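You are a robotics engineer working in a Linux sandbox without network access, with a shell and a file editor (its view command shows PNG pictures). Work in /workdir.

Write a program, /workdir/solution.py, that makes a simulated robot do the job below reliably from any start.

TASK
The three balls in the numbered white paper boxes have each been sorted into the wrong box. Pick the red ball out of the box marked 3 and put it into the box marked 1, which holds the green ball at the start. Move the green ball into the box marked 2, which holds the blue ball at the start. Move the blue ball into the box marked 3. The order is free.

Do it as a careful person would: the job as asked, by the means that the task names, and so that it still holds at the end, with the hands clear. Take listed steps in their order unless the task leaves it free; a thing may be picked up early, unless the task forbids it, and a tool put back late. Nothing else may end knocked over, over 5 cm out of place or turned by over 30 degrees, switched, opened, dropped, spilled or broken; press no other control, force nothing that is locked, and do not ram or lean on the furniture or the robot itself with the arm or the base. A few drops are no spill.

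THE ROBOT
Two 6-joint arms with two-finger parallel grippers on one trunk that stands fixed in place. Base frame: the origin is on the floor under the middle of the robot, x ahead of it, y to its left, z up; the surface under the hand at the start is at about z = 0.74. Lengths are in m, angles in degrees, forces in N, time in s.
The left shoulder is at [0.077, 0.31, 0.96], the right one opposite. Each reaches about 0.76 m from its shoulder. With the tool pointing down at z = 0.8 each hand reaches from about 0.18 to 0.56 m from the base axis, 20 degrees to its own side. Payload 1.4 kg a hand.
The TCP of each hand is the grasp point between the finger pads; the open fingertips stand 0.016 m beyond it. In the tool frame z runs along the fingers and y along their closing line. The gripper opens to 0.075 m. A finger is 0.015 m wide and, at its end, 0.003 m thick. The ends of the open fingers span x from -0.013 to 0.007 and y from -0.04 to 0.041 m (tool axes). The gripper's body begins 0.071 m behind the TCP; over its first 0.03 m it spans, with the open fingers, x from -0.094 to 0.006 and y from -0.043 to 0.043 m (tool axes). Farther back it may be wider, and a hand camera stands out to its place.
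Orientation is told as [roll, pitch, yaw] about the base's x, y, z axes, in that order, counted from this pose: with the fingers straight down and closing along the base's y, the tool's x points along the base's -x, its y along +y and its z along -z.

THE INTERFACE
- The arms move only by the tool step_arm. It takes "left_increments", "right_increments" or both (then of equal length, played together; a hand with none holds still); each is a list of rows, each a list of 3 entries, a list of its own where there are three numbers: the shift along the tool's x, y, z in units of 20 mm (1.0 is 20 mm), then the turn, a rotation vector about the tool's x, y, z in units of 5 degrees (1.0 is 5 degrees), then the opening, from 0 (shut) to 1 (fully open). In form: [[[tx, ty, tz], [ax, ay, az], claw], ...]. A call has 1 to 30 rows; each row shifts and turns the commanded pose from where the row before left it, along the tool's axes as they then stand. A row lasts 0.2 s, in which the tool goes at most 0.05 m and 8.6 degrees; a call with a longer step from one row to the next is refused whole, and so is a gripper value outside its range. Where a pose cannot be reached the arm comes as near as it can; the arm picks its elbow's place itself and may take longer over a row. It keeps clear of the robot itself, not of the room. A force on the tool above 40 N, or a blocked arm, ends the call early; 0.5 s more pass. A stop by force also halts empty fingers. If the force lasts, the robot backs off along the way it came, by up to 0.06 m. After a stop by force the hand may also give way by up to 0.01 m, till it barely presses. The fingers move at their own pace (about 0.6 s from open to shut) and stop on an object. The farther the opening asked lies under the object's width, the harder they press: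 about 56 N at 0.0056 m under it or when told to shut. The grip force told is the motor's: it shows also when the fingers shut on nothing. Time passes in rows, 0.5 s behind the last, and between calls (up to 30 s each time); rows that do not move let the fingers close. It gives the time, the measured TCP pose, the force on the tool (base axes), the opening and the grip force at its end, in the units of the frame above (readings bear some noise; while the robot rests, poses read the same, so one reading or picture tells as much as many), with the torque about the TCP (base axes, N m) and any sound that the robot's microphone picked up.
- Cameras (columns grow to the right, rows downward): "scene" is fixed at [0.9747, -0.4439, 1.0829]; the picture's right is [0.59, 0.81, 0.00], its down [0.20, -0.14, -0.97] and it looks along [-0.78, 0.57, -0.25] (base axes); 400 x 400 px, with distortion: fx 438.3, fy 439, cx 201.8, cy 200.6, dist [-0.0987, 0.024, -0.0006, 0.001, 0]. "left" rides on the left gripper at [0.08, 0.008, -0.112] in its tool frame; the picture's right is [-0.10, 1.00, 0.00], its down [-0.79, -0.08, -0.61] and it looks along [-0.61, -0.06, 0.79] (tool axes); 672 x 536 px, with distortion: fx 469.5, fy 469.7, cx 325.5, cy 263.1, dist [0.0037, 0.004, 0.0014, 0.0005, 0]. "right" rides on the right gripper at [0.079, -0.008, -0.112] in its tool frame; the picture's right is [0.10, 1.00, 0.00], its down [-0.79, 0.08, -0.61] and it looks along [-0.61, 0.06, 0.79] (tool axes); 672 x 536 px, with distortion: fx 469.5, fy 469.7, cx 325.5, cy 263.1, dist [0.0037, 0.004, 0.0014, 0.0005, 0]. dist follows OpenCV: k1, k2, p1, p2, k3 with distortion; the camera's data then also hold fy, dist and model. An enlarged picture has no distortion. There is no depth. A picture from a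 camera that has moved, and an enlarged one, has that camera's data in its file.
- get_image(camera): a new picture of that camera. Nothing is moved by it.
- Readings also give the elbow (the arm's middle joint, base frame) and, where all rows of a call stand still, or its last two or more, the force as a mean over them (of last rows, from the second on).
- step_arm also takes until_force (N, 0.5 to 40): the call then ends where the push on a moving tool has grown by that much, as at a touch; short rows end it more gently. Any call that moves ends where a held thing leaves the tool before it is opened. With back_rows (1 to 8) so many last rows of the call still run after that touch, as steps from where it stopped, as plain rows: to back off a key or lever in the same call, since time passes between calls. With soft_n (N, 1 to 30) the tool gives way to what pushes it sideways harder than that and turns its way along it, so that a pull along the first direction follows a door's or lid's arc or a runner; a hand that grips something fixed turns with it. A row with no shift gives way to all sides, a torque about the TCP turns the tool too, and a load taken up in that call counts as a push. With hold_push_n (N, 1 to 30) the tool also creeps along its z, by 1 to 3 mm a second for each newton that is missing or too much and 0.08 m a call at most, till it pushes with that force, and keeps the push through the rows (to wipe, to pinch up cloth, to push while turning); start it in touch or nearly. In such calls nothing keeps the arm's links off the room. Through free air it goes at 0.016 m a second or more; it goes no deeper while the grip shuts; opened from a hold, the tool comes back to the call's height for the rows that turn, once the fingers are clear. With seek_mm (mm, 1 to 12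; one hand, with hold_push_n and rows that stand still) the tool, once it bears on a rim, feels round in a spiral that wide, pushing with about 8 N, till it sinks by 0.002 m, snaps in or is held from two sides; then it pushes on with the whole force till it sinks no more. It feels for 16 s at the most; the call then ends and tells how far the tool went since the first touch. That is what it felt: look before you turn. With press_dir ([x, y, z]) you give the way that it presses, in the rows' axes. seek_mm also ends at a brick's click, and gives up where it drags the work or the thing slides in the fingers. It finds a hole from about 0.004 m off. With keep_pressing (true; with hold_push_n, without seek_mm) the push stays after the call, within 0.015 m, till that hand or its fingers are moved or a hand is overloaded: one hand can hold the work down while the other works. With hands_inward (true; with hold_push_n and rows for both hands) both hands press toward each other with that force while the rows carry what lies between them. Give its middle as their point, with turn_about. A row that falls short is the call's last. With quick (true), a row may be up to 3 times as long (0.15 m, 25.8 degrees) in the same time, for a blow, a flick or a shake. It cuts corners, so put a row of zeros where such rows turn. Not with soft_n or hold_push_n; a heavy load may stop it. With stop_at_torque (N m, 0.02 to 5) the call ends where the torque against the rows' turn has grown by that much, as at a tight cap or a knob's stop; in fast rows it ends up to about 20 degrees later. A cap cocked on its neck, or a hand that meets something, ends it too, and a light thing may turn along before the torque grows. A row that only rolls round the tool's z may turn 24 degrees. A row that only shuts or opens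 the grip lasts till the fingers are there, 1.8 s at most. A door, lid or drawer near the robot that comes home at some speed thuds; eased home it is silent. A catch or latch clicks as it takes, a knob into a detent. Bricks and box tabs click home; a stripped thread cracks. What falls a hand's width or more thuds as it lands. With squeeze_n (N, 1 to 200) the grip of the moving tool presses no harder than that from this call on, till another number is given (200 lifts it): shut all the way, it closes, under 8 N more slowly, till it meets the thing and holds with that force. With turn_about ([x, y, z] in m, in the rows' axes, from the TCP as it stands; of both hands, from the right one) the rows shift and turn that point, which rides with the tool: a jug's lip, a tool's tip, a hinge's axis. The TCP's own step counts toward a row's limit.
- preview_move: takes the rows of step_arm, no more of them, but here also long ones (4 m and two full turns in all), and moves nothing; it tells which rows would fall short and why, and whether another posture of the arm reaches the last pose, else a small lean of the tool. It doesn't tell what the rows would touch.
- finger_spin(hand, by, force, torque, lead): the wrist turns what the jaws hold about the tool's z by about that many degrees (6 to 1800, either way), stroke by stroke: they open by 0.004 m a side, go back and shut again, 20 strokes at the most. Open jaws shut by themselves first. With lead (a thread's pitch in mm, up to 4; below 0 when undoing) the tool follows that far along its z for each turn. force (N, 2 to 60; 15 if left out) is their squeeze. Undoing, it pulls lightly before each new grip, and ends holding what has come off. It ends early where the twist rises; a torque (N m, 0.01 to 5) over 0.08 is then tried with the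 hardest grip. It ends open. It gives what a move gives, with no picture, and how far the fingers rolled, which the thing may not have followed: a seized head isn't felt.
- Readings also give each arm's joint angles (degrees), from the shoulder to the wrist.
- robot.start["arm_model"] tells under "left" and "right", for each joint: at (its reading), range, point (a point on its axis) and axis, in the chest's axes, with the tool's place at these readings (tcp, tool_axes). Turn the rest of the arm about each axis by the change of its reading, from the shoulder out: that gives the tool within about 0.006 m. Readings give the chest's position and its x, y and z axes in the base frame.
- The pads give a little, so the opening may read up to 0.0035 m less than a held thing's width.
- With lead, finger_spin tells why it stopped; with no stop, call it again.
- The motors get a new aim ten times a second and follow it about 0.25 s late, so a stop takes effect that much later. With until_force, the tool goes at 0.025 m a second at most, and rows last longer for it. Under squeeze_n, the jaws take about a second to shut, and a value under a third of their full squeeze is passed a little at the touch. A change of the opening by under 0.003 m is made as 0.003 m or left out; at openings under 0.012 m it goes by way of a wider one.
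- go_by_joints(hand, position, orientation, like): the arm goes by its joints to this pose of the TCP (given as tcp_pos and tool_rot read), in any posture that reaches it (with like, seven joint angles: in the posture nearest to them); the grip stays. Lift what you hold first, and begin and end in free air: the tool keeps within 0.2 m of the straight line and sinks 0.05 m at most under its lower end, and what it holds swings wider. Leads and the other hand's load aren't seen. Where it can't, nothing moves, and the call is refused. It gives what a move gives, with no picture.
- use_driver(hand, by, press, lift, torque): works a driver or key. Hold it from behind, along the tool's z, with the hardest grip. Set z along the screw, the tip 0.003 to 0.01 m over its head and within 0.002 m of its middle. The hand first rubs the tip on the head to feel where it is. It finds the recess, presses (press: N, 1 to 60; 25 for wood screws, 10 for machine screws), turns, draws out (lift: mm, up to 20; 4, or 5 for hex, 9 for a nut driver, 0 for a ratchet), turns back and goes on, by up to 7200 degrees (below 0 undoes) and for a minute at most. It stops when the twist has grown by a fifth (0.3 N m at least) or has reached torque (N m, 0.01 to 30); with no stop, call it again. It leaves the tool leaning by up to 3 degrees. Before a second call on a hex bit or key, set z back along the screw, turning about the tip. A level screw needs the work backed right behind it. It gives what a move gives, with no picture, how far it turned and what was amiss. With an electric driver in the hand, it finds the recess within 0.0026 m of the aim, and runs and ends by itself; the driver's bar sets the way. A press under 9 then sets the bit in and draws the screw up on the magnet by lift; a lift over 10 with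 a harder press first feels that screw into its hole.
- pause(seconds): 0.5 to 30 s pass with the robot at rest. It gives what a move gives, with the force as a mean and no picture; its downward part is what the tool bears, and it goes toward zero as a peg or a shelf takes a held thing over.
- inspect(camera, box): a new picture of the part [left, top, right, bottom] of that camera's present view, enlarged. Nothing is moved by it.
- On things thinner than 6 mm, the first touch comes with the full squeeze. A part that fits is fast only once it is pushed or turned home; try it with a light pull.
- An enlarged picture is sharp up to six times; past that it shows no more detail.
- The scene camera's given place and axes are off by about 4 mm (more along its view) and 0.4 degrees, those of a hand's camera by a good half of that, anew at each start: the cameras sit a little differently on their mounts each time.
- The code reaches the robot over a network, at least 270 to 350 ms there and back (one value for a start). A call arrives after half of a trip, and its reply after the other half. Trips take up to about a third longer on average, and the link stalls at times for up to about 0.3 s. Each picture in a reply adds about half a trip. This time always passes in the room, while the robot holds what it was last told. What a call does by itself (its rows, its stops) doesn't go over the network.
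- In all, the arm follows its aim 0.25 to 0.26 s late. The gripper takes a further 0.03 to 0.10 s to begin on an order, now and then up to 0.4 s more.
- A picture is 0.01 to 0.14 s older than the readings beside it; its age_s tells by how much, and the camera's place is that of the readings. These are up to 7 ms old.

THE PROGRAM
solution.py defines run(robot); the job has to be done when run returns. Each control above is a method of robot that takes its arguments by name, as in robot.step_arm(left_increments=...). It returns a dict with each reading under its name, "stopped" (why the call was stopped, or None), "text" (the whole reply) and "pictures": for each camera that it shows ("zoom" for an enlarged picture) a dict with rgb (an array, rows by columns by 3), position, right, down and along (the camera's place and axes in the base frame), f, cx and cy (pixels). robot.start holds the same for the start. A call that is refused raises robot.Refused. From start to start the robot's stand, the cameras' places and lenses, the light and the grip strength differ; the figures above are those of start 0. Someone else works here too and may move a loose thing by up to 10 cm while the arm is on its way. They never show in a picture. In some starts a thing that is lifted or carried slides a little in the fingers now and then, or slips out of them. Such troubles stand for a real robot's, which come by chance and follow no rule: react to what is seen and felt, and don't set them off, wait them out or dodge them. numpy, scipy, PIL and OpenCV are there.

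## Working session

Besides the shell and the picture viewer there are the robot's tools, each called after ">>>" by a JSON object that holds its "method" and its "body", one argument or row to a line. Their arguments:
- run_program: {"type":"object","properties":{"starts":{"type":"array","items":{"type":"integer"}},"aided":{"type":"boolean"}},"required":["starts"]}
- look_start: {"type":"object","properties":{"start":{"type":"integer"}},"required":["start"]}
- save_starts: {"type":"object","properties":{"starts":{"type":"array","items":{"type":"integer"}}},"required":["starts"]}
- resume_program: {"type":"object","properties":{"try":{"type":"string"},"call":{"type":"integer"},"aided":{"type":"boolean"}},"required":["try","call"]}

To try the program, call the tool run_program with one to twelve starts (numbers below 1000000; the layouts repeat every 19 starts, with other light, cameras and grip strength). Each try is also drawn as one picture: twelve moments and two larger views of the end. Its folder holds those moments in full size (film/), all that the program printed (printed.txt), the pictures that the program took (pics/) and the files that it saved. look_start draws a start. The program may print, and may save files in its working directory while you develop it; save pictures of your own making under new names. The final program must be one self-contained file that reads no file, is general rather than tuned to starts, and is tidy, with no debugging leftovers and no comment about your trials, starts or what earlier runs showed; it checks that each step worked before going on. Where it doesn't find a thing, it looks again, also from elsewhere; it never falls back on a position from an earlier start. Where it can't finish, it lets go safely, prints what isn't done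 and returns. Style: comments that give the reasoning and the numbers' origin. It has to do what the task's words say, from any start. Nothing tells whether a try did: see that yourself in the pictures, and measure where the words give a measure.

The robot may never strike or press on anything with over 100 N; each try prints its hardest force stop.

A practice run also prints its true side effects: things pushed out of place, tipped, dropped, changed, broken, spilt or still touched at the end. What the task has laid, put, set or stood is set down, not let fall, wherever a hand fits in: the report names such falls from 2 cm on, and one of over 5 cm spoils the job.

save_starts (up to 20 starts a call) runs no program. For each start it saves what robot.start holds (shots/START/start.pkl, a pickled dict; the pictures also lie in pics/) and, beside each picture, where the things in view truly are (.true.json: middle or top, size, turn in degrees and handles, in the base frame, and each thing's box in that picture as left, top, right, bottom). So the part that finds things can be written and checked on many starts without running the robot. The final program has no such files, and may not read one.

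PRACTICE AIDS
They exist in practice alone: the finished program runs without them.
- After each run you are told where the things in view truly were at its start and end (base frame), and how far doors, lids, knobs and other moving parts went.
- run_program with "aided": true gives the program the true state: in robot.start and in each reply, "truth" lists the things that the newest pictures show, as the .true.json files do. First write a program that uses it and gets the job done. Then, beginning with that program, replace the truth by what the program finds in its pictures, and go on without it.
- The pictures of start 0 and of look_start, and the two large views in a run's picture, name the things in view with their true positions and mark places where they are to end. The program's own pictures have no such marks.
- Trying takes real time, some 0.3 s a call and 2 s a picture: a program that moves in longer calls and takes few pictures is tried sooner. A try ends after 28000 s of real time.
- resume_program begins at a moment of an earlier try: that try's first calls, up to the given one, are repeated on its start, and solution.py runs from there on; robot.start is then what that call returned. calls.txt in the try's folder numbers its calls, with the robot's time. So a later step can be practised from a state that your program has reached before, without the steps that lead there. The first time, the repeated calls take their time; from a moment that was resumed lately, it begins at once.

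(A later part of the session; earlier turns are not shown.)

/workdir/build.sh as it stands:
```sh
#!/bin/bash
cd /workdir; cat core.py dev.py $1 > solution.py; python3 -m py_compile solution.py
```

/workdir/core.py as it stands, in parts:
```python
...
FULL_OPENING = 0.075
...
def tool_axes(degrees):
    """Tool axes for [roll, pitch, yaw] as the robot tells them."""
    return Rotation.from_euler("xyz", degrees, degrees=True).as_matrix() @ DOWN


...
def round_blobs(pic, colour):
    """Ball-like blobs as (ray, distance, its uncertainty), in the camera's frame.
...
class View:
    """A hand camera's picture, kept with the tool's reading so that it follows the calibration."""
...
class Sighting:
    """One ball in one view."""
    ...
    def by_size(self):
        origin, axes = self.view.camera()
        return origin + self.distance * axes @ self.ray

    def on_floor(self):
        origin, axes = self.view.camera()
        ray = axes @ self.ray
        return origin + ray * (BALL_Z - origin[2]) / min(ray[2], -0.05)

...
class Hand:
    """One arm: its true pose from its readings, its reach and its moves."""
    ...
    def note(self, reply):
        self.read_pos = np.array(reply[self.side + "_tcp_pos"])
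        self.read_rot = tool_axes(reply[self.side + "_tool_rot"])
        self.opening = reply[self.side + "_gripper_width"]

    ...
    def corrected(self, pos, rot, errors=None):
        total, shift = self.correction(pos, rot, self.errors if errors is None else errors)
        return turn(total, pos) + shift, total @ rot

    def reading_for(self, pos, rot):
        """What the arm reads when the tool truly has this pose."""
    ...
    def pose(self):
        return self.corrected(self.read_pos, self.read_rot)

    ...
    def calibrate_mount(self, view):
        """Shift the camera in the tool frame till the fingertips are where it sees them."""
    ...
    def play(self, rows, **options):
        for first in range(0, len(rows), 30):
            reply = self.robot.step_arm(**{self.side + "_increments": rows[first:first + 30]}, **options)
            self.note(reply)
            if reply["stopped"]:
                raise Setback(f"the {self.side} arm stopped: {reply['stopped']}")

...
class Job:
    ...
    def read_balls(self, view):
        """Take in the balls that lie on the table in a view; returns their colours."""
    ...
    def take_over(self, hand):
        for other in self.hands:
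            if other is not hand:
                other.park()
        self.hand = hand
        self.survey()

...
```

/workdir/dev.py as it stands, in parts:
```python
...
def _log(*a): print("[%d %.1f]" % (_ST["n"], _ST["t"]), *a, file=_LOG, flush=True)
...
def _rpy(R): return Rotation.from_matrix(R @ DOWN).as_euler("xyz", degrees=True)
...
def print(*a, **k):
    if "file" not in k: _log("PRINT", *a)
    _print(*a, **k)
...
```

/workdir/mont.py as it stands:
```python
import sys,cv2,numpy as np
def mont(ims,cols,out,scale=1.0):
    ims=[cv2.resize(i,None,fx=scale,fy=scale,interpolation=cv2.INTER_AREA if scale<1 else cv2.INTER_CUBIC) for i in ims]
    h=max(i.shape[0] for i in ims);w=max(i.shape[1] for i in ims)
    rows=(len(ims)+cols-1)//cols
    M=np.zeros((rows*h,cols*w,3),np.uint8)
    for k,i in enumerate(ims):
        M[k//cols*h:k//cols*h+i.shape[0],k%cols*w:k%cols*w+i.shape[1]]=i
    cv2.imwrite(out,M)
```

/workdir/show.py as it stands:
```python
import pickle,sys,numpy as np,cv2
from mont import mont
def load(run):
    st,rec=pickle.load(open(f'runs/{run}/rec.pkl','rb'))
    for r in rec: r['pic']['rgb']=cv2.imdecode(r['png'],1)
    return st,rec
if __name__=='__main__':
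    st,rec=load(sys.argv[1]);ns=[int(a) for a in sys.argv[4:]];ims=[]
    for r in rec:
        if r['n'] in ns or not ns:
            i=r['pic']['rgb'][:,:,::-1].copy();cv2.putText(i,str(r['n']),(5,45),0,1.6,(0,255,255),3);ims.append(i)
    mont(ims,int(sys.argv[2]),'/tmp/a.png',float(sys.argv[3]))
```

```bash
cd /workdir && cut -c1-260 runs/004_start2/dev.txt | sed 's/np.float64//g' | head -90
```

```text
[0 0.0] balls [('green', '[ 491.5 -172.9  747.1]', '[ 489.8 -173.3]', (25.5)), ('blue', '[355.1 -84.5 751.5]', '[355.8 -83.7]', (18.4)), ('red', '[486.9   3.9 746.1]', '[484.5   1.6]', (20.3))] err [-0.1 -0.1 -1.7 -0.8 -0. ] [-6.9
[0 0.0] balls [] err [0. 0. 0. 0. 0.] [0. 0. 0.] mount [1.7 1.  0.6] 1
[1 1.8] move r [ 446.5 -188.5  934.7] [ 0.  -5.  16.4] miss [-4.6 -2.5  2.7] F [-7.1, -1.8, -1.6] w 75.0
[2 1.8]    truth [('b', [0.52, 0.01, 0.749]), ('p', [0.522, -0.166, 0.763], 0.0), ('b', [0.52, -0.17, 0.749]), ('p', [0.382, -0.085, 0.764], 0.0), ('b', [0.38, -0.08, 0.749]), ('p', [0.523, 0.005, 0.764], 0.0)]
[2 1.8] balls [('green', '[ 525.3 -173.4  748.1]', '[ 524.4 -173.7]', (10.5)), ('red', '[520.7   5.1 750.9]', '[521.6   6.2]', (19.9))] err [ 0.2 -0.3 -7.7  0.6  0.8] [-33.4  -7.   -0.3] mount [0. 0. 0.] 0
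[3 1.8]    truth [('b', [0.52, 0.01, 0.749]), ('p', [0.522, -0.166, 0.763], 0.0), ('b', [0.52, -0.17, 0.749]), ('p', [0.382, -0.085, 0.764], 0.0), ('b', [0.38, -0.08, 0.749]), ('p', [0.523, 0.005, 0.764], 0.0)]
[3 1.8] balls [('green', '[ 525.6 -173.7  749. ]', '[ 525.3 -173.8]', (4.7))] err [ 0.1 -0.3 -7.7  0.8  0.6] [-33.5  -6.2   0.7] mount [0. 0. 0.] 0
[4 4.8] move r [ 320.2 -112.6  934.7] [ 0.  -5.  36.2] miss [ 8.3  2.2 -7.7] F [1.5, 0.3, -0.2] w 75.0
[5 4.8]    truth [('b', [0.52, 0.01, 0.749]), ('p', [0.522, -0.166, 0.763], 0.0), ('b', [0.52, -0.17, 0.749]), ('p', [0.382, -0.085, 0.764], 0.0), ('b', [0.38, -0.08, 0.749]), ('p', [0.523, 0.005, 0.764], 0.0)]
[5 4.8] balls [('green', '[ 518.4 -172.6  751.1]', '[ 519.9 -172.6]', (26.3)), ('blue', '[378.7 -82.3 749.4]', '[378.7 -82.4]', (8.1)), ('red', '[514.    5.5 755.2]', '[519.2   9.1]', (15.7))] err [ 0.6 -0.3 -7.1 -0.   1.1] [-30.6
[6 4.8]    truth [('b', [0.52, 0.01, 0.749]), ('p', [0.522, -0.166, 0.763], 0.0), ('b', [0.52, -0.17, 0.749]), ('p', [0.382, -0.085, 0.764], 0.0), ('b', [0.38, -0.08, 0.749]), ('p', [0.523, 0.005, 0.764], 0.0)]
[6 4.8] balls [('blue', '[378.  -82.7 751.3]', '[378.8 -82.2]', (3.5))] err [ 0.5 -0.4 -7.  -0.   1.1] [-30.6  -8.4   3.4] mount [0. 0. 0.] 0
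[7 7.7] move r [444.  -44.4 916.5] [ -0. -20.  34.] miss [-7.8 -2.8  5.5] F [-9.3, -4.7, -3.1] w 75.0
[8 7.7]    truth [('b', [0.52, 0.01, 0.749]), ('p', [0.522, -0.166, 0.763], 0.0), ('b', [0.52, -0.17, 0.749]), ('p', [0.382, -0.085, 0.764], 0.0), ('b', [0.38, -0.08, 0.749]), ('p', [0.523, 0.005, 0.764], 0.0)]
[8 7.7] balls [('red', '[522.    6.6 750.8]', '[522.9   7.2]', (9.4))] err [ 0.4 -0.6 -7.1  0.1  1.5] [-31.9  -8.6   2.5] mount [ 1.9 -0.8  0.7] 1
[9 7.7]    truth [('b', [0.52, 0.01, 0.749]), ('p', [0.522, -0.166, 0.763], 0.0), ('b', [0.52, -0.17, 0.749]), ('p', [0.382, -0.085, 0.764], 0.0), ('b', [0.38, -0.08, 0.749]), ('p', [0.523, 0.005, 0.764], 0.0)]
[9 7.7] balls [('red', '[519.9   5.3 751.6]', '[521.3   6.4]', (5.1))] err [ 0.7 -0.6 -7.2  0.2  1.5] [-32.2  -8.6   4. ] mount [ 1.9 -0.8  0.7] 1
[9 7.7] boxes [('[ 527.9 -170.6]', 6, 1.0, 0.76), ('[521.9   9.4]', -3, 0.67, 0.45)]
[9 7.7] boxes [('[384.8 -84.2]', 0, 0.96, 0.62), ('[522.8  11.8]', 3, 0.7, 0.47), ('[226.8  13.8]', 0, 0.51, 0.34)]
[9 7.7] boxes [('[527.3   8.4]', -3, 0.99, 0.7)]
[9 7.7] plan_put right ('green', 2) 6.3
[9 7.7] plan_put left ('green', 2) 5.9
[9 7.7] plan_put right ('blue', 3) 5.2
[9 7.7] plan_put left ('blue', 3) 6.5
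[9 7.7] plan_put right ('red', 1) 7.1
[9 7.7] plan_put left ('red', 1) -16.6
[9 7.7] CHOOSE right ('green', 2)
[10 12.6] move r [ 517.  -173.4  819. ] [ -0.  -10.   15.5] miss [ 0.7  1.  -2.2] F [-0.1, -0.1, 1.3] w 25.8
[11 12.6]    truth [('b', [0.52, 0.01, 0.749]), ('p', [0.522, -0.166, 0.763], 0.0), ('b', [0.52, -0.17, 0.749]), ('p', [0.382, -0.085, 0.764], 0.0), ('b', [0.38, -0.08, 0.749]), ('p', [0.523, 0.005, 0.764], 0.0)]
[11 12.6] balls [('green', '[ 512.4 -178.   739.1]', '[ 507.7 -179.7]', (3.3))] err [ 0.5 -0.7 -6.4  0.1  1.7] [-29.6  -8.3   7. ] mount [-0.1 -1.6  4.3] 3
[11 12.6] boxes [('[ 511.9 -170.6]', 3, 0.57, 0.38)]
[12 15.0] move r [ 504.3 -179.4  819.3] [  0.  -16.   -4.9] miss [ -2.5   0.1 -12.4] F [-3.2, -0.5, -2.4] w 25.8
[13 15.0]    truth [('b', [0.52, 0.01, 0.749]), ('p', [0.522, -0.166, 0.763], 0.0), ('b', [0.52, -0.17, 0.749]), ('p', [0.382, -0.085, 0.764], 0.0), ('b', [0.38, -0.08, 0.749]), ('p', [0.523, 0.005, 0.764], 0.0)]
[13 15.0] balls [('green', '[ 535.6 -171.8  756.3]', '[ 542.9 -171.4]', (7.9))] err [ 0.8 -0.5 -6.8  0.2  1.8] [-30.4  -8.3   9. ] mount [ 0.1 -1.6  4.2] 5
[13 15.0] boxes [('[ 543.7 -163.7]', 6, 0.54, 0.27)]
[14 16.8] move r [ 500.8 -179.6  819.3] [ -0.4 -15.3  -4.7] miss [2.1 1.5 3.5] F [-1.0, 0.1, -2.6] w 25.8
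[15 18.0] move r [ 539.3 -171.1  819.4] [  0.  -18.   -5.1] miss [ 4.   2.4 14.9] F [-9.3, -2.4, 1.0] w 25.8
[16 18.0]    truth [('b', [0.52, 0.01, 0.749]), ('p', [0.522, -0.166, 0.763], 0.0), ('b', [0.52, -0.17, 0.749]), ('p', [0.382, -0.085, 0.764], 0.0), ('b', [0.38, -0.08, 0.749]), ('p', [0.523, 0.005, 0.764], 0.0)]
[16 18.0] balls [] err [ 0.8 -0.5 -6.8  0.2  1.8] [-30.4  -8.3   9. ] mount [ 0.1 -1.6  4.2] 7
[16 18.0] boxes [('[ 530.9 -167.4]', 3, 0.51, 0.45)]
[17 20.5] move r [ 482.7 -188.2  934.1] [  0.  -10.   14.9] miss [ -1.   -1.9 -13.9] F [6.8, 1.8, 0.2] w 25.8
[18 20.5]    truth [('b', [0.52, 0.01, 0.749]), ('p', [0.522, -0.166, 0.763], 0.0), ('b', [0.52, -0.17, 0.749]), ('p', [0.382, -0.085, 0.764], 0.0), ('b', [0.38, -0.08, 0.749]), ('p', [0.523, 0.005, 0.764], 0.0)]
[18 20.5] balls [('green', '[ 523.9 -175.9  747.6]', '[ 523.  -176.3]', (9.5)), ('red', '[522.   2. 753.]', '[523.7   5. ]', (22.0))] err [ 1.   0.1 -7.5  0.1  1.5] [-30.7  -8.5  13.3] mount [ 0.1 -1.6  4.2] 9
[18 20.5] boxes [('[ 530.9 -171.4]', 3, 0.84, 0.63), ('[530.9   8.6]', -6, 0.83, 0.52)]
[19 22.9] move r [ 520.  -176.5  819. ] [  0. -10.   5.] miss [ 3.6  1.3 12.4] F [7.0, 1.9, -0.3] w 25.8
[20 22.9]    truth [('b', [0.52, 0.01, 0.749]), ('p', [0.522, -0.166, 0.763], 0.0), ('b', [0.52, -0.17, 0.749]), ('p', [0.382, -0.085, 0.764], 0.0), ('b', [0.38, -0.08, 0.749]), ('p', [0.523, 0.005, 0.764], 0.0)]
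[20 22.9] balls [('green', '[ 525.8 -175.3  747.6]', '[ 524.8 -175.6]', (3.6))] err [ 1.   0.4 -7.8  0.1  1.5] [-30.8  -8.5  14.7] mount [ 0.1 -1.6  4.2] 11
[20 22.9] boxes [('[ 537.  -168.3]', 3, 0.62, 0.52)]
[21 22.9]    truth [('b', [0.52, 0.01, 0.749]), ('p', [0.522, -0.166, 0.763], 0.0), ('b', [0.52, -0.17, 0.749]), ('p', [0.382, -0.085, 0.764], 0.0), ('b', [0.38, -0.08, 0.749]), ('p', [0.523, 0.005, 0.764], 0.0)]
[21 22.9] balls [('green', '[ 523.3 -175.8  750.6]', '[ 523.9 -175.7]', (2.7))] err [ 1.1  0.3 -7.8  0.1  1.5] [-31.1  -8.6  15.1] mount [ 0.1 -1.6  4.2] 11
[22 26.0] move r [ 521.  -175.9  784. ] [  0. -10.   5.] miss [0.  0.3 3.3] F [-3.9, -0.6, 1.9] w 25.8
[23 27.0] move r [ 521.  -175.9  784. ] [  0. -10.   5.] miss [0.1 0.2 1.3] F [-3.9, -1.1, 1.3] w 25.8
[24 27.0]    truth [('b', [0.52, 0.01, 0.749]), ('p', [0.522, -0.166, 0.763], 0.0), ('b', [0.52, -0.17, 0.749]), ('p', [0.382, -0.085, 0.764], 0.0), ('b', [0.38, -0.08, 0.749]), ('p', [0.523, 0.005, 0.764], 0.0)]
[24 27.0] balls [('green', '[ 522.4 -175.1  749.7]', '[ 522.5 -175.1]', (2.0))] err [ 1.   0.1 -7.6  0.   1.5] [-30.9  -8.6  13.8] mount [ 0.1 -1.6  4.2] 11
[25 29.0] move r [ 519.4 -175.4  765.2] [  0. -10.   5.] miss [1.7 0.2 0.7] F [-1.8, -1.1, 2.4] w 25.8
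[26 30.0] move r [ 519.4 -175.4  765.2] [  0. -10.   5.] miss [-0.6 -2.1 -2.1] F [-8.3, -2.0, 1.1] w 25.8
[27 31.0] move r [ 519.4 -175.4  765.2] [  0. -10.   5.] miss [-1.2 -0.2 -1.9] F [1.3, -0.6, 0.0] w 25.8
[28 32.1] move r [ 519.4 -175.4  765.2] [  0. -10.   5.] miss [-0.5  0.3 -1. ] F [2.6, 0.2, 0.3] w 25.8
[29 32.1]    truth [('b', [0.52, 0.01, 0.749]), ('p', [0.522, -0.166, 0.763], 0.0), ('b', [0.52, -0.17, 0.749]), ('p', [0.382, -0.085, 0.764], 0.0), ('b', [0.38, -0.08, 0.749]), ('p', [0.523, 0.005, 0.764], 0.0)]
[29 32.1] balls [('green', '[ 522.  -173.7  749.3]', '[ 521.8 -173.7]', (1.5))] err [ 1.   0.1 -7.5  0.   1.5] [-30.7  -8.6  13.3] mount [ 0.1 -1.6  4.2] 11
[30 33.8] move r [ 519.  -173.9  758.8] [  0. -10.   5.] miss [ 0.8 -0.8  4.3] F [-4.0, -1.1, 1.3] w 25.8
[31 35.0] move r [ 519.  -173.9  758.8] [  0. -10.   5.] miss [1.7 0.1 1.1] F [-2.7, -1.2, 2.1] w 25.8
[32 36.1] move r [ 519.  -173.9  758.8] [  0. -10.   5.] miss [ 0.9 -0.1  1. ] F [6.2, 1.3, 2.0] w 25.8
[33 37.9] grip 0.0 w 13.9 f 16.0 pos [ 520.5 -173.8  759.6] F [-0.5, -1.1, 2.9]
[34 39.5] move r [ 520.5 -173.8  819. ] [  0.  -10.3   5.1] miss [ -5.4  -1.6 -16.9] F [0.9, -0.9, -2.0] w 13.9
[35 40.7] move r [ 520.5 -173.8  819. ] [  0.  -10.3   5.1] miss [-0.1  0.4  0.4] F [9.9, 3.4, -0.7] w 13.9
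[35 40.7] plan_put right ('green', 2) 6.3
[36 43.6] move r [404.1 -75.3 819.2] [  0.  -34.   12.9] miss [-1.5 -2.8  1.6] F [2.9, 0.6, -2.4] w 13.9
[37 43.6]    truth [('b', [0.52, 0.01, 0.749]), ('p', [0.522, -0.166, 0.763], 0.0), ('b', [0.398, -0.082, 0.799]), ('p', [0.331, -0.044, 0.764], -1.0), ('b', [0.331, -0.039, 0.749]), ('p', [0.523, 0.005, 0.764], 0.0)]
[37 43.6] balls [] err [ 1.   0.1 -7.5  0.   1.5] [-30.7  -8.6  13.3] mount [ 0.1 -1.6  4.2] 11
[37 43.6] boxes [('[420.8 -14.2]', 18, 0.73, 0.37)]
[37 43.6] plan_put right ('green', 2) 11.2
[38 46.3] move r [418.  -16.4 819.4] [  0.  -18.   38.4] miss [ 3.7  1.9 10. ] F [-7.1, -6.3, -0.1] w 13.9
[39 46.3]    truth [('b', [0.52, 0.01, 0.749]), ('p', [0.522, -0.166, 0.763], 0.0), ('b', [0.426, -0.01, 0.817]), ('p', [0.331, -0.044, 0.764], -1.0), ('b', [0.331, -0.039, 0.749]), ('p', [0.523, 0.005, 0.764], 0.0)]
[39 46.3] balls [('red', '[517.9   8.3 750.3]', '[518.8   8.8]', (16.6))] err [ 0.9 -0.1 -7.1 -0.2  1.2] [-29.7  -8.7  12.3] mount [ 0.1 -1.6  4.2] 11
[39 46.3] boxes [('[522.8   9.8]', 0, 0.6, 0.32)]
[40 48.9] move r [372.3 -53.5 934.1] [  0.  -10.   38.4] miss [  0.6   0.1 -11.4] F [-3.4, -1.8, -3.4] w 13.9
[41 48.9]    truth [('b', [0.52, 0.01, 0.749]), ('p', [0.522, -0.166, 0.763], 0.0), ('b', [0.373, -0.049, 0.909]), ('p', [0.331, -0.044, 0.764], -1.0), ('b', [0.331, -0.039, 0.749]), ('p', [0.523, 0.005, 0.764], 0.0)]
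[41 48.9] balls [('red', '[515.3   5.9 752.6]', '[517.7   7.4]', (11.7))] err [ 1.   0.1 -7.3 -0.2  1.2] [-29.9  -8.8  13.8] mount [ 0.1 -1.6  4.2] 11
[41 48.9] boxes [('[524.8   9.8]', -3, 0.57, 0.34)]
[42 51.3] move r [489.5 -60.5 920.5] [  0.  -20.   29.2] miss [-7.6  3.6  7.8] F [-7.3, -3.7, -1.1] w 13.9
[43 51.3]    truth [('b', [0.52, 0.01, 0.749]), ('p', [0.522, -0.166, 0.763], 0.0), ('b', [0.494, -0.043, 0.932]), ('p', [0.331, -0.044, 0.764], -1.0), ('b', [0.331, -0.039, 0.749]), ('p', [0.523, 0.005, 0.764], 0.0)]
[43 51.3] balls [('red', '[509.   -2.5 737.6]', '[504.   -7.6]', (15.6))] err [ 1.   0.3 -7.5 -0.2  1.2] [-29.6  -8.7  14.7] mount [ 0.1 -1.6  4.2] 11
[43 51.3] boxes [('[506.8  -8.2]', -3, 0.57, 0.39), ('[618.8 263.8]', -3, 0.6, 0.36)]
[44 53.7] move r [418.1  40.6 911.6] [ -0.  -25.   43.7] miss [ 5.5 -2.4 -7.4] F [3.2, 1.3, 0.2] w 13.9
[45 53.7]    truth [('b', [0.52, 0.01, 0.749]), ('p', [0.522, -0.166, 0.763], 0.0), ('b', [0.422, 0.043, 0.886]), ('p', [0.331, -0.044, 0.764], -1.0), ('b', [0.331, -0.039, 0.749]), ('p', [0.523, 0.005, 0.764], 0.0)]
[45 53.7] balls [('red', '[521.4   7.8 750.1]', '[521.9   8. ]', (5.8))] err [ 1.1  0.5 -7.7 -0.2  1.3] [-29.7  -8.7  16. ] mount [ 0.1 -1.6  4.2] 12
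[45 53.7] boxes [('[531.8   9.7]', -6, 0.65, 0.43)]
[46 56.2] move r [311.   63.9 934.1] [  0.  -10.   55.5] miss [ 2.1 -0.4  8.4] F [-1.7, -2.0, -2.0] w 13.9
[47 56.2]    truth [('b', [0.52, 0.01, 0.749]), ('p', [0.522, -0.166, 0.763], 0.0), ('b', [0.312, 0.069, 0.926]), ('p', [0.331, -0.044, 0.764], -1.0), ('b', [0.331, -0.039, 0.749]), ('p', [0.523, 0.005, 0.764], 0.0)]
```

```bash
cd /workdir && cat > an5.py <<'E'
import sys,pickle,numpy as np
from show import load
import core
np.set_printoptions(precision=1,suppress=True,linewidth=200)
st,rec=load(sys.argv[1])
class R: start=st
H={s:core.Hand(R,s) for s in('left','right')}
for r in rec[:int(sys.argv[2])]:
    h=H[r['side']];v=core.View(h,r['pic']);h.errors=r['errors']
    p,R_=h.corrected(v.read_pos,v.read_rot)
    print(r['n'],p*1e3,core.Rotation.from_matrix(R_@core.DOWN).as_euler('xyz',degrees=True),'age',r['pic'].get('age_s'))
E
python3 an5.py 004_start2 26; head -60 runs/004_start2/calls.txt | cut -c1-150; ls runs/004_start2 runs/004_start2/pics | head -40
```

```text
0 [ 324.4 -223.5  983.1] [ 0.5 -0.2  0.1] age 0.044
0 [285.3 426.3 975. ] [0.6 0.4 0.1] age 0.047
2 [ 444.5 -190.3  936.7] [ 0.3 -4.8 15.9] age 0.025
3 [ 444.3 -189.2  928.6] [ -0.9 -10.8  15.1] age 0.038
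5 [ 328.  -110.9  926.8] [-0.8 -5.9 36.7] age 0.014
6 [ 327.  -112.2  929. ] [ 0.2 -4.9 36.2] age 0.017
8 [436.3 -47.5 922.1] [  0.2 -19.5  34. ] age 0.041
9 [436.1 -47.1 922.7] [  0.2 -19.8  33.6] age 0.033
11 [ 522.3 -171.6  819.8] [  0.3 -10.9  15.5] age 0.028
13 [ 499.1 -180.1  805. ] [ -0.5 -14.8  -4.5] age 0.025
16 [ 547.4 -168.3  837.5] [  0.8 -20.1  -5.5] age 0.041
18 [ 481.9 -190.2  919.9] [-0.3 -8.4 14.3] age 0.014
20 [ 522.9 -175.4  830.2] [  0.7 -11.3   5.5] age 0.034
21 [ 522.9 -175.4  830.6] [  0.7 -11.4   5.6] age 0.04
24 [ 520.6 -175.9  785. ] [  0.2 -10.2   4.8] age 0.036
29 [ 519.  -175.7  763.7] [-0.1 -9.9  4.9] age 0.016
37 [400.5 -79.7 818.4] [ -0.7 -33.9  13.4] age 0.044
39 [422.1 -14.4 829.3] [  0.1 -19.3  37.5] age 0.044
41 [372.6 -54.2 922.7] [ 0.3 -9.  38.7] age 0.031
43 [488.7 -53.8 934.4] [  0.1 -21.2  30. ] age 0.041
45 [420.7  36.4 899.8] [  0.1 -24.4  43.2] age 0.015
47 [312.5  63.2 942. ] [ -0.7 -11.8  55.8] age 0.015
49 [244.3 -50.5 936.2] [-0.2 -4.5 54. ] age 0.018
51 [355.1 -44.4 824. ] [  0.7 -31.9  -0.3] age 0.04
53 [301.9 -81.6 935.2] [-0.5 -4.8 41.8] age 0.042
55 [351.6 -40.6 823.8] [  0.9 -25.8   1.1] age 0.034
1 1.8 s step_arm
2 2.1 s get_image
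3 2.7 s inspect
4 4.8 s step_arm
5 5.1 s get_image
6 5.7 s inspect
7 7.7 s step_arm
8 8.0 s get_image
9 8.6 s inspect
10 12.6 s step_arm
11 12.9 s get_image
12 15.0 s step_arm
13 15.3 s get_image
14 16.8 s step_arm
15 18.0 s step_arm
16 18.3 s get_image
17 20.5 s step_arm
18 20.8 s get_image
19 22.9 s step_arm
20 23.2 s get_image
21 24.0 s inspect
22 26.0 s step_arm
23 27.0 s step_arm
24 27.4 s inspect
25 29.0 s step_arm
26 30.0 s step_arm
27 31.0 s step_arm
28 32.1 s step_arm
29 32.4 s inspect
30 33.8 s step_arm
31 35.0 s step_arm
32 36.1 s step_arm
33 37.9 s step_arm
34 39.5 s step_arm
35 40.7 s step_arm
36 43.6 s step_arm
37 43.9 s get_image
38 46.3 s step_arm
39 46.7 s get_image
40 48.9 s step_arm
41 49.2 s get_image
42 51.3 s step_arm
43 51.6 s get_image
44 53.7 s step_arm
45 54.0 s get_image
46 56.2 s step_arm
47 56.5 s get_image
48 58.7 s step_arm
49 59.0 s get_image
50 62.7 s step_arm
51 63.0 s get_image
52 66.0 s step_arm
53 66.3 s get_image
54 69.6 s step_arm
55 69.9 s get_image
56 72.7 s step_arm
57 73.1 s get_image
58 76.5 s step_arm
59 76.9 s get_image
60 79.9 s step_arm
runs/004_start2:
calls.txt
dev.txt
film
film.png
pics
printed.txt
rec.pkl
solution.py

runs/004_start2/pics:
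000_left.json
000_left.png
000_right.json
000_right.png
000_scene.json
000_scene.png
002_right.json
002_right.png
003_zoom.json
003_zoom.png
005_right.json
005_right.png
007_zoom.json
007_zoom.png
009_right.json
009_right.png
010_zoom.json
010_zoom.png
013_right.json
013_right.png
015_right.json
015_right.png
019_right.json
019_right.png
021_right.json
021_right.png
023_right.json
023_right.png
025_zoom.json
```

```bash
cd /workdir && cat > x1.py <<'E'

def _smooth(self, pos, rot, step=0.03, tail=0):
    read_pos, read_rot = self.reading_for(pos, rot)
    way, twist = read_pos - self.read_pos, Rotation.from_matrix(self.read_rot.T @ read_rot).as_rotvec()
    count = int(1.57*max(np.linalg.norm(way) / step, np.linalg.norm(twist) / np.radians(6))) + 2
    s = (1 - np.cos(np.linspace(0, np.pi, count + 1))) / 2
    rows = []
    for a, d in zip(s, np.diff(s)):
        axes = self.read_rot @ Rotation.from_rotvec(twist * a).as_matrix()
        rows.append([(way @ axes * d / 0.02).tolist(), (np.degrees(twist) * d / 5).tolist(), float(np.clip(self.grip / FULL_OPENING, 0, 1))])
    self.play(rows)
    _log("smooth", pos*1e3, _rpy(rot), "miss", (self.pose()[0]-pos)*1e3)
def _run(robot):
    j = Job(robot)
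    for hand in j.hands:
        view = View(hand, robot.start["pictures"][hand.side]); hand.calibrate_mount(view); j.read_balls(view)
    j.take_over(j.hands[0]); h = j.hand; h.grip = 0.026
    g = j.last_place["green"]
    def watch():
        for k in range(5):
            v = View(h, robot.get_image(camera="right")["pictures"]["right"]); r = _ST["last"]
            p, R = h.corrected(v.read_pos, v.read_rot)
            b = [Sighting(v, *x) for x in round_blobs(v.pic, "green")]
            _log("  W", p*1e3, _rpy(R), r["right_joint angles"], v.pic["age_s"], [str(s.on_floor()[:2]*1e3) + str(s.by_size()*1e3) for s in b])
        h.note(r)
    P = [(g + [-0.003, 0, 0.07], [0, -10, 15]), (g + [-0.015, -0.005, 0.07], [0, -16, -5]), (g + [-0.07, -0.02, 0.18], [0, -5, 15]), (g + [-0.003, 0, 0.07], [0, -10, 5]), (g + [-0.08, 0.08, 0.17], [0, -20, 0])]
    for f in (Hand.move, _smooth):
        for p, a in P:
            f(h, p, tool_axes(a)); watch()
E
./build.sh x1.py
```

```text
(no output)
```

>>> {"method": "run_program", "body": {
  "starts": [2],
  "aided": true
}}

```text
start 2: the program crashed; ended at 12 s after 11 calls; force stops 0; side effects: none; picture: runs/005_start2/film.png
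truly, at the start (base frame, m): ball middle [0.52, 0.01, 0.749], turned -90.0 degrees; paper box middle [0.522, -0.166, 0.763], turned -90.0 degrees; ball middle [0.52, -0.17, 0.749], turned -90.0 degrees; paper box middle [0.382, -0.085, 0.764], turned -90.0 degrees; ball middle [0.38, -0.08, 0.749], turned -90.0 degrees; paper box middle [0.523, 0.005, 0.764], turned -90.0 degrees; large gear wheel middle [0.622, -0.385, 0.825], turned -90.0 degrees; plastic bag middle [0.634, -0.424, 0.886]; insulating tape roll middle [0.663, -0.252, 0.749], turned -90.0 degrees; whiteboard marker middle [0.692, -0.321, 0.749], turned -76.0 degrees
truly, at the end (base frame, m): ball middle [0.52, 0.01, 0.749], turned -90.0 degrees; paper box middle [0.522, -0.166, 0.763], turned -90.0 degrees; ball middle [0.52, -0.17, 0.749], turned -90.0 degrees; paper box middle [0.382, -0.085, 0.764], turned -90.0 degrees; ball middle [0.38, -0.08, 0.749], turned -90.0 degrees; paper box middle [0.523, 0.005, 0.764], turned -90.0 degrees; insulating tape roll middle [0.663, -0.252, 0.749], turned -90.0 degrees; whiteboard marker middle [0.692, -0.321, 0.749], turned -76.0 degrees; large gear wheel middle [0.622, -0.385, 0.825], turned -90.0 degrees; marker cap middle [0.746, -0.309, 0.748], turned -76.0 degrees; plastic bag middle [0.634, -0.424, 0.886]; ballpoint pen middle [0.659, 0.113, 0.745], turned 108.0 degrees; folded desk sign middle [0.856, -0.231, 0.77], turned -159.0 degrees; turned aluminium cup middle [0.88, -0.137, 0.774], turned -90.0 degrees; control key middle [0.858, -0.325, 0.759], slid to -0.0 (shut 0.0, open 0.003); shift key middle [0.878, -0.325, 0.761], slid to -0.0 (shut 0.0, open 0.003)
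truly, parts that move: control key slides from 0 (shut) to 3 (open) mm: -0 at the start, -0 to -0 on the way, -0 at the end; shift key slides from 0 (shut) to 3 (open) mm: -0 at the start, -0 to -0 on the way, -0 at the end
Traceback (most recent call last):
  File "solution.py", line 931, in run
    try: _run(_Rob(robot))
         ~~~~^^^^^^^^^^^^^
  File "solution.py", line 964, in _run
    f(h, p, tool_axes(a)); watch()
                           ~~~~~^^
  File "solution.py", line 959, in watch
    _log("  W", p*1e3, _rpy(R), r["right_joint angles"], v.pic["age_s"], [str(s.on_floor()[:2]*1e3) + str(s.by_size()*1e3) for s in b])
                                ~^^^^^^^^^^^^^^^^^^^^^^
KeyError: 'right_joint angles'
```

```bash
cd /workdir && sed -i 's/r\["right_joint angles"\], //; s/        h.note(r)/        r = robot.pause(seconds=0.5); h.note(r); _log("  P", h.pose()[0]*1e3, _rpy(h.pose()[1]), r["right_joint angles"])/' x1.py && ./build.sh x1.py
```

```text
(no output)
```

>>> {"method": "run_program", "body": {
  "starts": [2],
  "aided": false
}}

```text
start 2: the program ran to its end; ended at 70 s after 79 calls; force stops 0; side effects: none; picture: runs/006_start2/film.png
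truly, at the start (base frame, m): ball middle [0.52, 0.01, 0.749], turned -90.0 degrees; paper box middle [0.522, -0.166, 0.763], turned -90.0 degrees; ball middle [0.52, -0.17, 0.749], turned -90.0 degrees; paper box middle [0.382, -0.085, 0.764], turned -90.0 degrees; ball middle [0.38, -0.08, 0.749], turned -90.0 degrees; paper box middle [0.523, 0.005, 0.764], turned -90.0 degrees; large gear wheel middle [0.622, -0.385, 0.825], turned -90.0 degrees; plastic bag middle [0.634, -0.424, 0.886]; insulating tape roll middle [0.663, -0.252, 0.749], turned -90.0 degrees; whiteboard marker middle [0.692, -0.321, 0.749], turned -76.0 degrees
truly, at the end (base frame, m): ball middle [0.52, 0.01, 0.749], turned -90.0 degrees; paper box middle [0.522, -0.166, 0.763], turned -90.0 degrees; ball middle [0.52, -0.17, 0.749], turned -90.0 degrees; paper box middle [0.382, -0.085, 0.764], turned -90.0 degrees; ball middle [0.38, -0.08, 0.749], turned -90.0 degrees; paper box middle [0.523, 0.005, 0.764], turned -90.0 degrees; insulating tape roll middle [0.663, -0.252, 0.749], turned -90.0 degrees; ballpoint pen middle [0.659, 0.113, 0.745], turned 108.0 degrees; large gear wheel middle [0.622, -0.385, 0.825], turned -90.0 degrees; whiteboard marker middle [0.692, -0.321, 0.749], turned -76.0 degrees; plastic bag middle [0.634, -0.424, 0.886]; marker cap middle [0.746, -0.309, 0.748], turned -76.0 degrees
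truly, parts that move: control key slides from 0 (shut) to 3 (open) mm: -0 at the start, -0 to -0 on the way, -0 at the end; shift key slides from 0 (shut) to 3 (open) mm: -0 at the start, -0 to -0 on the way, -0 at the end; function key slides from 0 (shut) to 3 (open) mm: -0 at the start, -0 to -0 on the way, -0 at the end
```

```bash
cd /workdir && cut -c1-200 runs/006_start2/dev.txt | tail -n +12
```

```text
[9 7.9] boxes [('[ 527.3 -169.1]', 3, 1.0, 0.76), ('[521.3   8.9]', -3, 0.65, 0.45)]
[9 7.9] boxes [('[384.6 -84.5]', 0, 0.96, 0.62), ('[522.6  11.5]', 3, 0.68, 0.45), ('[226.6  37.5]', 0, 0.54, 0.35)]
[9 7.9] boxes [('[527.    7.9]', -3, 0.99, 0.71)]
[10 11.6] move r [ 516.3 -173.1  819.5] [  0. -10.  15.] miss [1.6 0.1 1.2] F [-7.3, -2.7, -0.1] w 25.8
[11 11.6]   W [ 523.2 -172.1  824.4] [  0.3 -11.7  15. ] 0.026 ['[ 511.8 -177.5][ 516.  -176.   741.3]']
[12 11.6]   W [ 521.2 -172.7  822.4] [  0.3 -11.2  15. ] 0.015 ['[ 522.6 -174.3][ 524.1 -173.8  746.9]']
[13 11.6]   W [ 521.1 -172.7  822.3] [  0.3 -11.2  15. ] 0.024 ['[ 522.5 -174.3][ 524.1 -173.8  746.7]']
[14 11.6]   W [ 521.1 -172.7  822.3] [  0.3 -11.2  15. ] 0.014 ['[ 522.5 -174.3][ 524.1 -173.8  746.8]']
[15 11.6]   W [ 521.  -172.7  822.3] [  0.3 -11.2  15. ] 0.023 ['[ 522.5 -174.3][ 524.  -173.8  746.9]']
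[16 15.4]   P [ 520.5 -172.4  822.1] [  0.3 -11.2  15. ] [15.3, 62.7, 0.0, 44.4, 68.7, 89.6, -1.2]
[17 17.1] move r [ 504.3 -178.1  819.5] [  0. -16.  -5.] miss [ -6.6  -1.6 -15.9] F [-4.5, -2.0, -2.2] w 25.8
[18 17.1]   W [ 494.5 -180.2  801. ] [ -1.  -13.4  -4.8] 0.035 ['[ 521.7 -172. ][ 523.3 -171.9  747.8]']
[19 17.1]   W [ 497.7 -179.7  803.5] [ -0.8 -14.   -4.8] 0.021 ['[ 518.6 -173. ][ 521.2 -172.9  746.5]']
[20 17.1]   W [ 497.7 -179.6  803.3] [ -0.8 -14.   -4.8] 0.021 ['[ 518.3 -172.9][ 521.3 -172.8  746.1]']
[21 17.1]   W [ 497.8 -179.5  803.5] [ -0.8 -14.   -4.8] 0.03 ['[ 518.4 -172.9][ 521.3 -172.7  746.3]']
[22 17.1]   W [ 497.8 -179.5  803.5] [ -0.8 -14.   -4.8] 0.019 ['[ 518.4 -172.9][ 521.2 -172.8  746.3]']
[23 20.9]   P [ 498.  -179.7  804.1] [ -0.8 -14.   -4.8] [15.5, 52.9, 0.0, 67.5, 53.8, 95.4, 18.3]
[24 22.7] move r [ 449.3 -193.1  929.5] [ 0. -5. 15.] miss [0.8 0.1 0.6] F [0.0, -0.8, -1.8] w 25.8
[25 22.7]   W [ 450.3 -193.5  930.1] [-0.2 -5.9 14.2] 0.045 ['[ 519.5 -175.2][ 520.4 -174.9  748. ]']
[26 22.7]   W [ 450.3 -193.5  930.2] [-0.2 -5.9 14.2] 0.044 ['[ 519.6 -175.2][ 520.2 -175.   748.4]']
[27 22.7]   W [ 450.3 -193.5  930.2] [-0.2 -5.9 14.2] 0.043 ['[ 519.6 -175.2][ 520.5 -174.9  747.8]']
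[28 22.7]   W [ 450.3 -193.5  930.2] [-0.2 -5.9 14.2] 0.043 ['[ 519.6 -175.2][ 520.5 -174.9  747.8]']
[29 22.7]   W [ 450.3 -193.5  930.2] [-0.2 -5.9 14.2] 0.042 ['[ 519.5 -175.2][ 520.4 -174.9  748. ]']
[30 26.5]   P [ 450.4 -193.1  930.4] [-0.2 -5.9 14.2] [15.3, 44.0, 0.0, 54.5, 82.6, 90.2, -0.5]
[31 28.4] move r [ 516.3 -173.1  819.5] [ -0. -10.   5.] miss [-1.   3.7 14. ] F [-7.0, -2.8, 0.1] w 25.8
[32 28.4]   W [ 520.7 -168.   836.6] [  0.7 -11.3   6.1] 0.041 ['[ 520.2 -173.8][ 522.7 -173.4  745. ]']
[33 28.4]   W [ 518.5 -168.5  832. ] [  0.6 -11.    5.9] 0.017 ['[ 523.5 -172.7][ 525.2 -172.5  746.7]']
[34 28.4]   W [ 518.2 -168.8  831.6] [  0.6 -11.    5.9] 0.026 ['[ 523.2 -173. ][ 525.1 -172.7  746.3]']
[35 28.4]   W [ 518.2 -168.8  831.6] [  0.6 -10.9   5.9] 0.015 ['[ 523.1 -173. ][ 525.  -172.7  746.4]']
[36 28.4]   W [ 518.2 -168.8  831.5] [  0.6 -10.9   5.9] 0.025 ['[ 523.1 -173. ][ 524.9 -172.7  746.4]']
[37 32.2]   P [ 518.3 -168.5  831.9] [  0.5 -10.9   5.9] [15.5, 62.2, 0.0, 43.2, 70.7, 91.1, 7.9]
[38 34.0] move r [439.3 -93.1 919.5] [  0. -20.   0.] miss [  3.5   2.  -12.2] F [2.4, 0.6, -2.1] w 25.8
[39 34.0]   W [436.8 -94.2 903.5] [ -0.8 -18.4   0.4] 0.013 ['[ 552.6 -167.2][ 538.5 -163.2  764.1]']
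[40 34.0]   W [438.2 -93.3 905.1] [ -0.6 -18.7   0.4] 0.043 ['[ 521.5 -172.9][ 522.4 -173.2  748.4]']
[41 34.0]   W [439.  -93.2 905.7] [ -0.5 -18.8   0.3] 0.015 ['[ 519.2 -173.4][ 521.3 -174.2  747. ]']
[42 34.0]   W [439.  -93.2 905.9] [ -0.5 -18.8   0.3] 0.038 ['[ 519.3 -173.5][ 521.7 -174.4  746.6]']
[43 34.0]   W [439.  -93.2 905.9] [ -0.5 -18.8   0.3] 0.037 ['[ 519.2 -173.5][ 521.2 -174.3  747.1]']
[44 38.0]   P [438.9 -93.  906.5] [ -0.5 -18.9   0.3] [28.5, 37.1, 0.0, 71.9, 61.5, 99.1, 25.4]
[45 40.4] smooth [ 516.3 -173.1  819.5] [  0. -10.  15.] miss [ 1.5  0.5 19.8]
[46 40.4]   W [ 521.4 -171.8  841.5] [ -0.4 -12.   14.2] 0.045 ['[ 508.6 -178.8][ 513.6 -177.3  738.6]']
[47 40.4]   W [ 519.6 -172.4  839.8] [ -0.4 -11.6  14.2] 0.034 ['[ 523.2 -174.6][ 524.8 -174.1  746.6]']
[48 40.4]   W [ 519.6 -172.4  839.7] [ -0.4 -11.6  14.2] 0.034 ['[ 523.2 -174.6][ 524.7 -174.1  746.7]']
[49 40.4]   W [ 519.6 -172.5  839.7] [ -0.4 -11.6  14.2] 0.043 ['[ 523.2 -174.6][ 524.7 -174.2  746.7]']
[50 40.4]   W [ 519.5 -172.5  839.7] [ -0.4 -11.5  14.2] 0.019 ['[ 523.1 -174.6][ 524.6 -174.2  746.8]']
[51 44.3]   P [ 519.3 -172.2  839.6] [ -0.4 -11.5  14.1] [15.6, 61.3, 0.0, 43.3, 71.0, 90.6, -0.1]
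[52 46.5] smooth [ 504.3 -178.1  819.5] [  0. -16.  -5.] miss [ -9.9  -2.6 -19.7]
[53 46.5]   W [ 494.5 -180.6  799.7] [ -0.2 -13.7  -3.7] 0.02 ['[ 518.7 -175.2][ 521.5 -175.1  746.6]']
[54 46.5]   W [ 494.7 -180.6  799.7] [ -0.2 -13.7  -3.7] 0.03 ['[ 518.7 -175.2][ 521.5 -175.1  746.5]']
[55 46.5]   W [ 494.7 -180.6  799.7] [ -0.2 -13.7  -3.7] 0.039 ['[ 518.7 -175.2][ 521.5 -175.1  746.4]']
[56 46.5]   W [ 494.8 -180.6  799.9] [ -0.2 -13.7  -3.8] 0.029 ['[ 518.8 -175.2][ 521.7 -175.1  746.3]']
[57 46.5]   W [ 494.8 -180.6  799.9] [ -0.2 -13.7  -3.8] 0.038 ['[ 518.7 -175.2][ 521.8 -175.1  746.1]']
[58 50.4]   P [ 495.2 -180.6  800.6] [ -0.3 -13.7  -3.8] [15.3, 52.4, 0.0, 69.1, 52.5, 94.5, 17.0]
[59 53.0] smooth [ 449.3 -193.1  929.5] [ 0. -5. 15.] miss [ 4.  -1.2  1.5]
[60 53.0]   W [ 452.9 -193.9  930.8] [-0.5 -6.1 13.8] 0.019 ['[ 519.5 -175.2][ 520.5 -174.9  747.7]']
[61 53.0]   W [ 452.9 -193.9  930.8] [-0.5 -6.1 13.8] 0.018 ['[ 519.5 -175.2][ 520.5 -174.9  747.8]']
[62 53.0]   W [ 452.9 -193.9  930.9] [-0.5 -6.1 13.8] 0.018 ['[ 519.6 -175.2][ 520.6 -174.9  747.6]']
[63 53.0]   W [ 452.9 -193.9  930.9] [-0.5 -6.1 13.8] 0.014 ['[ 519.6 -175.2][ 520.8 -174.8  747.2]']
[64 53.0]   W [ 453.  -193.9  930.9] [-0.5 -6.1 13.8] 0.023 ['[ 519.6 -175.2][ 520.9 -174.8  747. ]']
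[65 56.9]   P [ 453.3 -193.5  931.3] [-0.5 -6.1 13.8] [15.2, 44.6, 0.0, 53.2, 83.1, 90.5, -0.1]
[66 59.3] smooth [ 516.3 -173.1  819.5] [ -0. -10.   5.] miss [ 0.4  3.1 12.8]
[67 59.3]   W [ 516.9 -169.9  831.9] [  0.8 -10.5   5.8] 0.044 ['[ 523.8 -173.8][ 525.5 -173.5  746.6]']
[68 59.3]   W [ 516.9 -169.9  831.8] [  0.8 -10.5   5.8] 0.043 ['[ 523.7 -173.8][ 525.4 -173.5  746.6]']
[69 59.3]   W [ 516.9 -169.9  831.8] [  0.8 -10.5   5.8] 0.029 ['[ 523.7 -173.8][ 525.5 -173.5  746.5]']
[70 59.3]   W [ 516.8 -169.9  831.8] [  0.8 -10.5   5.8] 0.019 ['[ 523.8 -173.8][ 525.6 -173.5  746.4]']
[71 59.3]   W [ 516.8 -169.9  831.8] [  0.8 -10.5   5.8] 0.018 ['[ 523.8 -173.8][ 525.6 -173.5  746.4]']
[72 63.1]   P [ 516.6 -169.8  831.8] [  0.7 -10.4   5.8] [15.4, 62.2, 0.0, 43.3, 71.1, 90.8, 7.8]
[73 65.5] smooth [439.3 -93.1 919.5] [  0. -20.   0.] miss [ -3.7  -3.4 -17.1]
[74 65.5]   W [436.1 -96.2 902.6] [ -0.6 -18.4   0. ] 0.043 ['[ 523.6 -171.4][ 522.7 -171.1  750.5]']
[75 65.5]   W [437.8 -95.3 904.8] [ -0.4 -18.8  -0.1] 0.029 ['[ 518.9 -172.5][ 519.6 -172.8  748.6]']
[76 65.5]   W [437.9 -95.3 904.9] [ -0.4 -18.8  -0.1] 0.018 ['[ 518.9 -172.5][ 520.7 -173.2  747.4]']
[77 65.5]   W [437.9 -95.3 905. ] [ -0.4 -18.8  -0.1] 0.027 ['[ 518.9 -172.6][ 520.1 -173.   748. ]']
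[78 65.5]   W [437.9 -95.3 905. ] [ -0.4 -18.8  -0.1] 0.017 ['[ 518.9 -172.6][ 520.2 -173.1  747.9]']
[79 69.4]   P [438.  -94.9 905.5] [ -0.4 -18.7  -0.1] [28.3, 36.7, 0.0, 72.8, 61.0, 99.0, 25.6]
[79 69.4] cpu 2.714697817
```

```bash
cd /workdir && cat runs/004_start2/printed.txt | head; grep -n "truth" runs/004_start1/dev.txt | awk '{print}' | cut -c1-250 | sed -n '8,16p'; grep -n "move" runs/004_start1/dev.txt | sed -n '14,26p' | cut -c1-150; ls runs/004_start2/film
```

```text
no steady view of box 2
the right arm stopped: stopped in row 8 (right hand): the arm was blocked; the commanded pose is now the measured one
something is in the way to the blue ball
the blue ball is nowhere in view
the blue ball is nowhere in view
the blue ball is nowhere in view
the blue ball is nowhere in view
the blue ball is nowhere in view
the blue ball is nowhere in view
not done: ['green', 'blue']
33:[13 14.9]    truth [('b', [0.57, 0.06, 0.749]), ('p', [0.572, -0.116, 0.763], 0.0), ('b', [0.57, -0.12, 0.749]), ('p', [0.432, -0.035, 0.764], 0.0), ('b', [0.43, -0.03, 0.749]), ('p', [0.573, 0.055, 0.764], 0.0)]
37:[16 18.4]    truth [('b', [0.57, 0.06, 0.749]), ('p', [0.572, -0.116, 0.763], 0.0), ('b', [0.57, -0.12, 0.749]), ('p', [0.432, -0.035, 0.764], 0.0), ('b', [0.43, -0.03, 0.749]), ('p', [0.573, 0.055, 0.764], 0.0)]
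45:[23 25.3]    truth [('b', [0.57, 0.06, 0.749]), ('p', [0.572, -0.116, 0.763], 0.0), ('b', [0.57, -0.12, 0.749]), ('p', [0.432, -0.035, 0.764], 0.0), ('b', [0.43, -0.03, 0.749]), ('p', [0.573, 0.055, 0.764], 0.0)]
55:[31 37.4]    truth [('b', [0.57, 0.06, 0.749]), ('p', [0.572, -0.116, 0.763], 0.0), ('b', [0.436, -0.062, 0.808]), ('p', [0.432, -0.035, 0.764], 0.0), ('b', [0.43, -0.03, 0.749]), ('p', [0.573, 0.055, 0.764], 0.0)]
59:[33 40.5]    truth [('b', [0.57, 0.06, 0.749]), ('p', [0.572, -0.116, 0.763], 0.0), ('b', [0.399, -0.062, 0.924]), ('p', [0.432, -0.035, 0.764], 0.0), ('b', [0.43, -0.03, 0.749]), ('p', [0.573, 0.055, 0.764], 0.0)]
64:[35 44.0]    truth [('b', [0.57, 0.06, 0.749]), ('p', [0.572, -0.116, 0.763], 0.0), ('b', [0.467, -0.026, 0.821]), ('p', [0.432, -0.035, 0.764], 0.0), ('b', [0.43, -0.03, 0.749]), ('p', [0.573, 0.055, 0.764], 0.0)]
68:[37 47.3]    truth [('b', [0.57, 0.06, 0.749]), ('p', [0.572, -0.116, 0.763], 0.0), ('b', [0.402, -0.058, 0.923]), ('p', [0.432, -0.035, 0.764], 0.0), ('b', [0.43, -0.03, 0.749]), ('p', [0.573, 0.055, 0.764], 0.0)]
73:[39 51.1]    truth [('b', [0.57, 0.06, 0.749]), ('p', [0.572, -0.116, 0.763], 0.0), ('b', [0.434, -0.057, 0.812]), ('p', [0.432, -0.035, 0.764], 0.0), ('b', [0.43, -0.03, 0.749]), ('p', [0.573, 0.055, 0.764], 0.0)]
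77:[41 54.6]    truth [('b', [0.57, 0.06, 0.749]), ('p', [0.572, -0.116, 0.763], 0.0), ('b', [0.397, -0.066, 0.914]), ('p', [0.432, -0.035, 0.764], 0.0), ('b', [0.43, -0.03, 0.749]), ('p', [0.573, 0.055, 0.764], 0.0)]
47:[24 26.9] move r [ 561.9 -119.1  759.7] [ -0.  -16.   -0.2] miss [0.9 0.1 1.6] F [3.5, 1.1, -0.2] w 26.0
48:[25 28.1] move r [ 561.9 -119.1  759.7] [ -0.  -16.   -0.2] miss [1.1 1.4 2.9] F [4.8, 2.9, -0.2] w 26.0
49:[26 29.1] move r [ 561.9 -119.1  759.7] [ -0.  -16.   -0.2] miss [1.3 0.2 0.1] F [6.6, 2.9, 1.7] w 26.0
51:[28 32.5] move r [ 563.  -120.4  819.3] [ -0.  -16.2  -0.3] miss [ -3.8  -1.7 -13.9] F [-2.1, -0.9, -3.3] w 14.0
52:[29 33.5] move r [ 563.  -120.4  819.3] [ -0.  -16.2  -0.3] miss [0.5 0.2 2.3] F [13.0, 4.8, -0.2] w 14.0
54:[30 37.4] move r [428.9 -58.4 819. ] [  0.  -10.   83.5] miss [ 2.1 -0.9  1.1] F [1.3, 0.1, -0.7] w 14.0
58:[32 40.5] move r [396.8 -58.5 937.8] [ 0.  -5.  36.1] miss [-1.  -0.4 -0.4] F [6.7, 5.0, 1.2] w 14.0
63:[34 44.0] move r [455.5 -22.3 819.3] [  0.  -32.   -5.3] miss [ 2.6  1.3 12.3] F [-1.2, -1.9, 1.2] w 14.0
67:[36 47.3] move r [400.8 -56.4 937.8] [ 0. -5. 36.] miss [-1.6  0.3 -3.5] F [-7.9, -6.5, -3.5] w 14.0
72:[38 51.1] move r [428.8 -60.5 819. ] [  0.  -10.   93.3] miss [1.8 3.8 4.3] F [-5.0, -2.7, 1.0] w 14.0
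76:[40 54.6] move r [394.8 -60.5 937.8] [ 0.  -5.  36.1] miss [ -1.2  -2.3 -11.3] F [-4.3, -3.6, -2.8] w 14.0
81:[42 57.8] move r [450.1 -27.9 819.4] [  0.  -30.    4.6] miss [ 5.   1.7 14. ] F [3.0, 2.1, 1.8] w 14.0
85:[44 60.7] move r [395.  -56.7 937.8] [ 0.  -5.  36.5] miss [-2.   0.3 -4.5] F [-7.8, -5.4, -2.8] w 14.0
00_0s.png
01_23s.png
02_46s.png
03_73s.png
04_100s.png
05_128s.png
06_171s.png
07_214s.png
08_266s.png
09_332s.png
10_412s.png
11_487s.png
```

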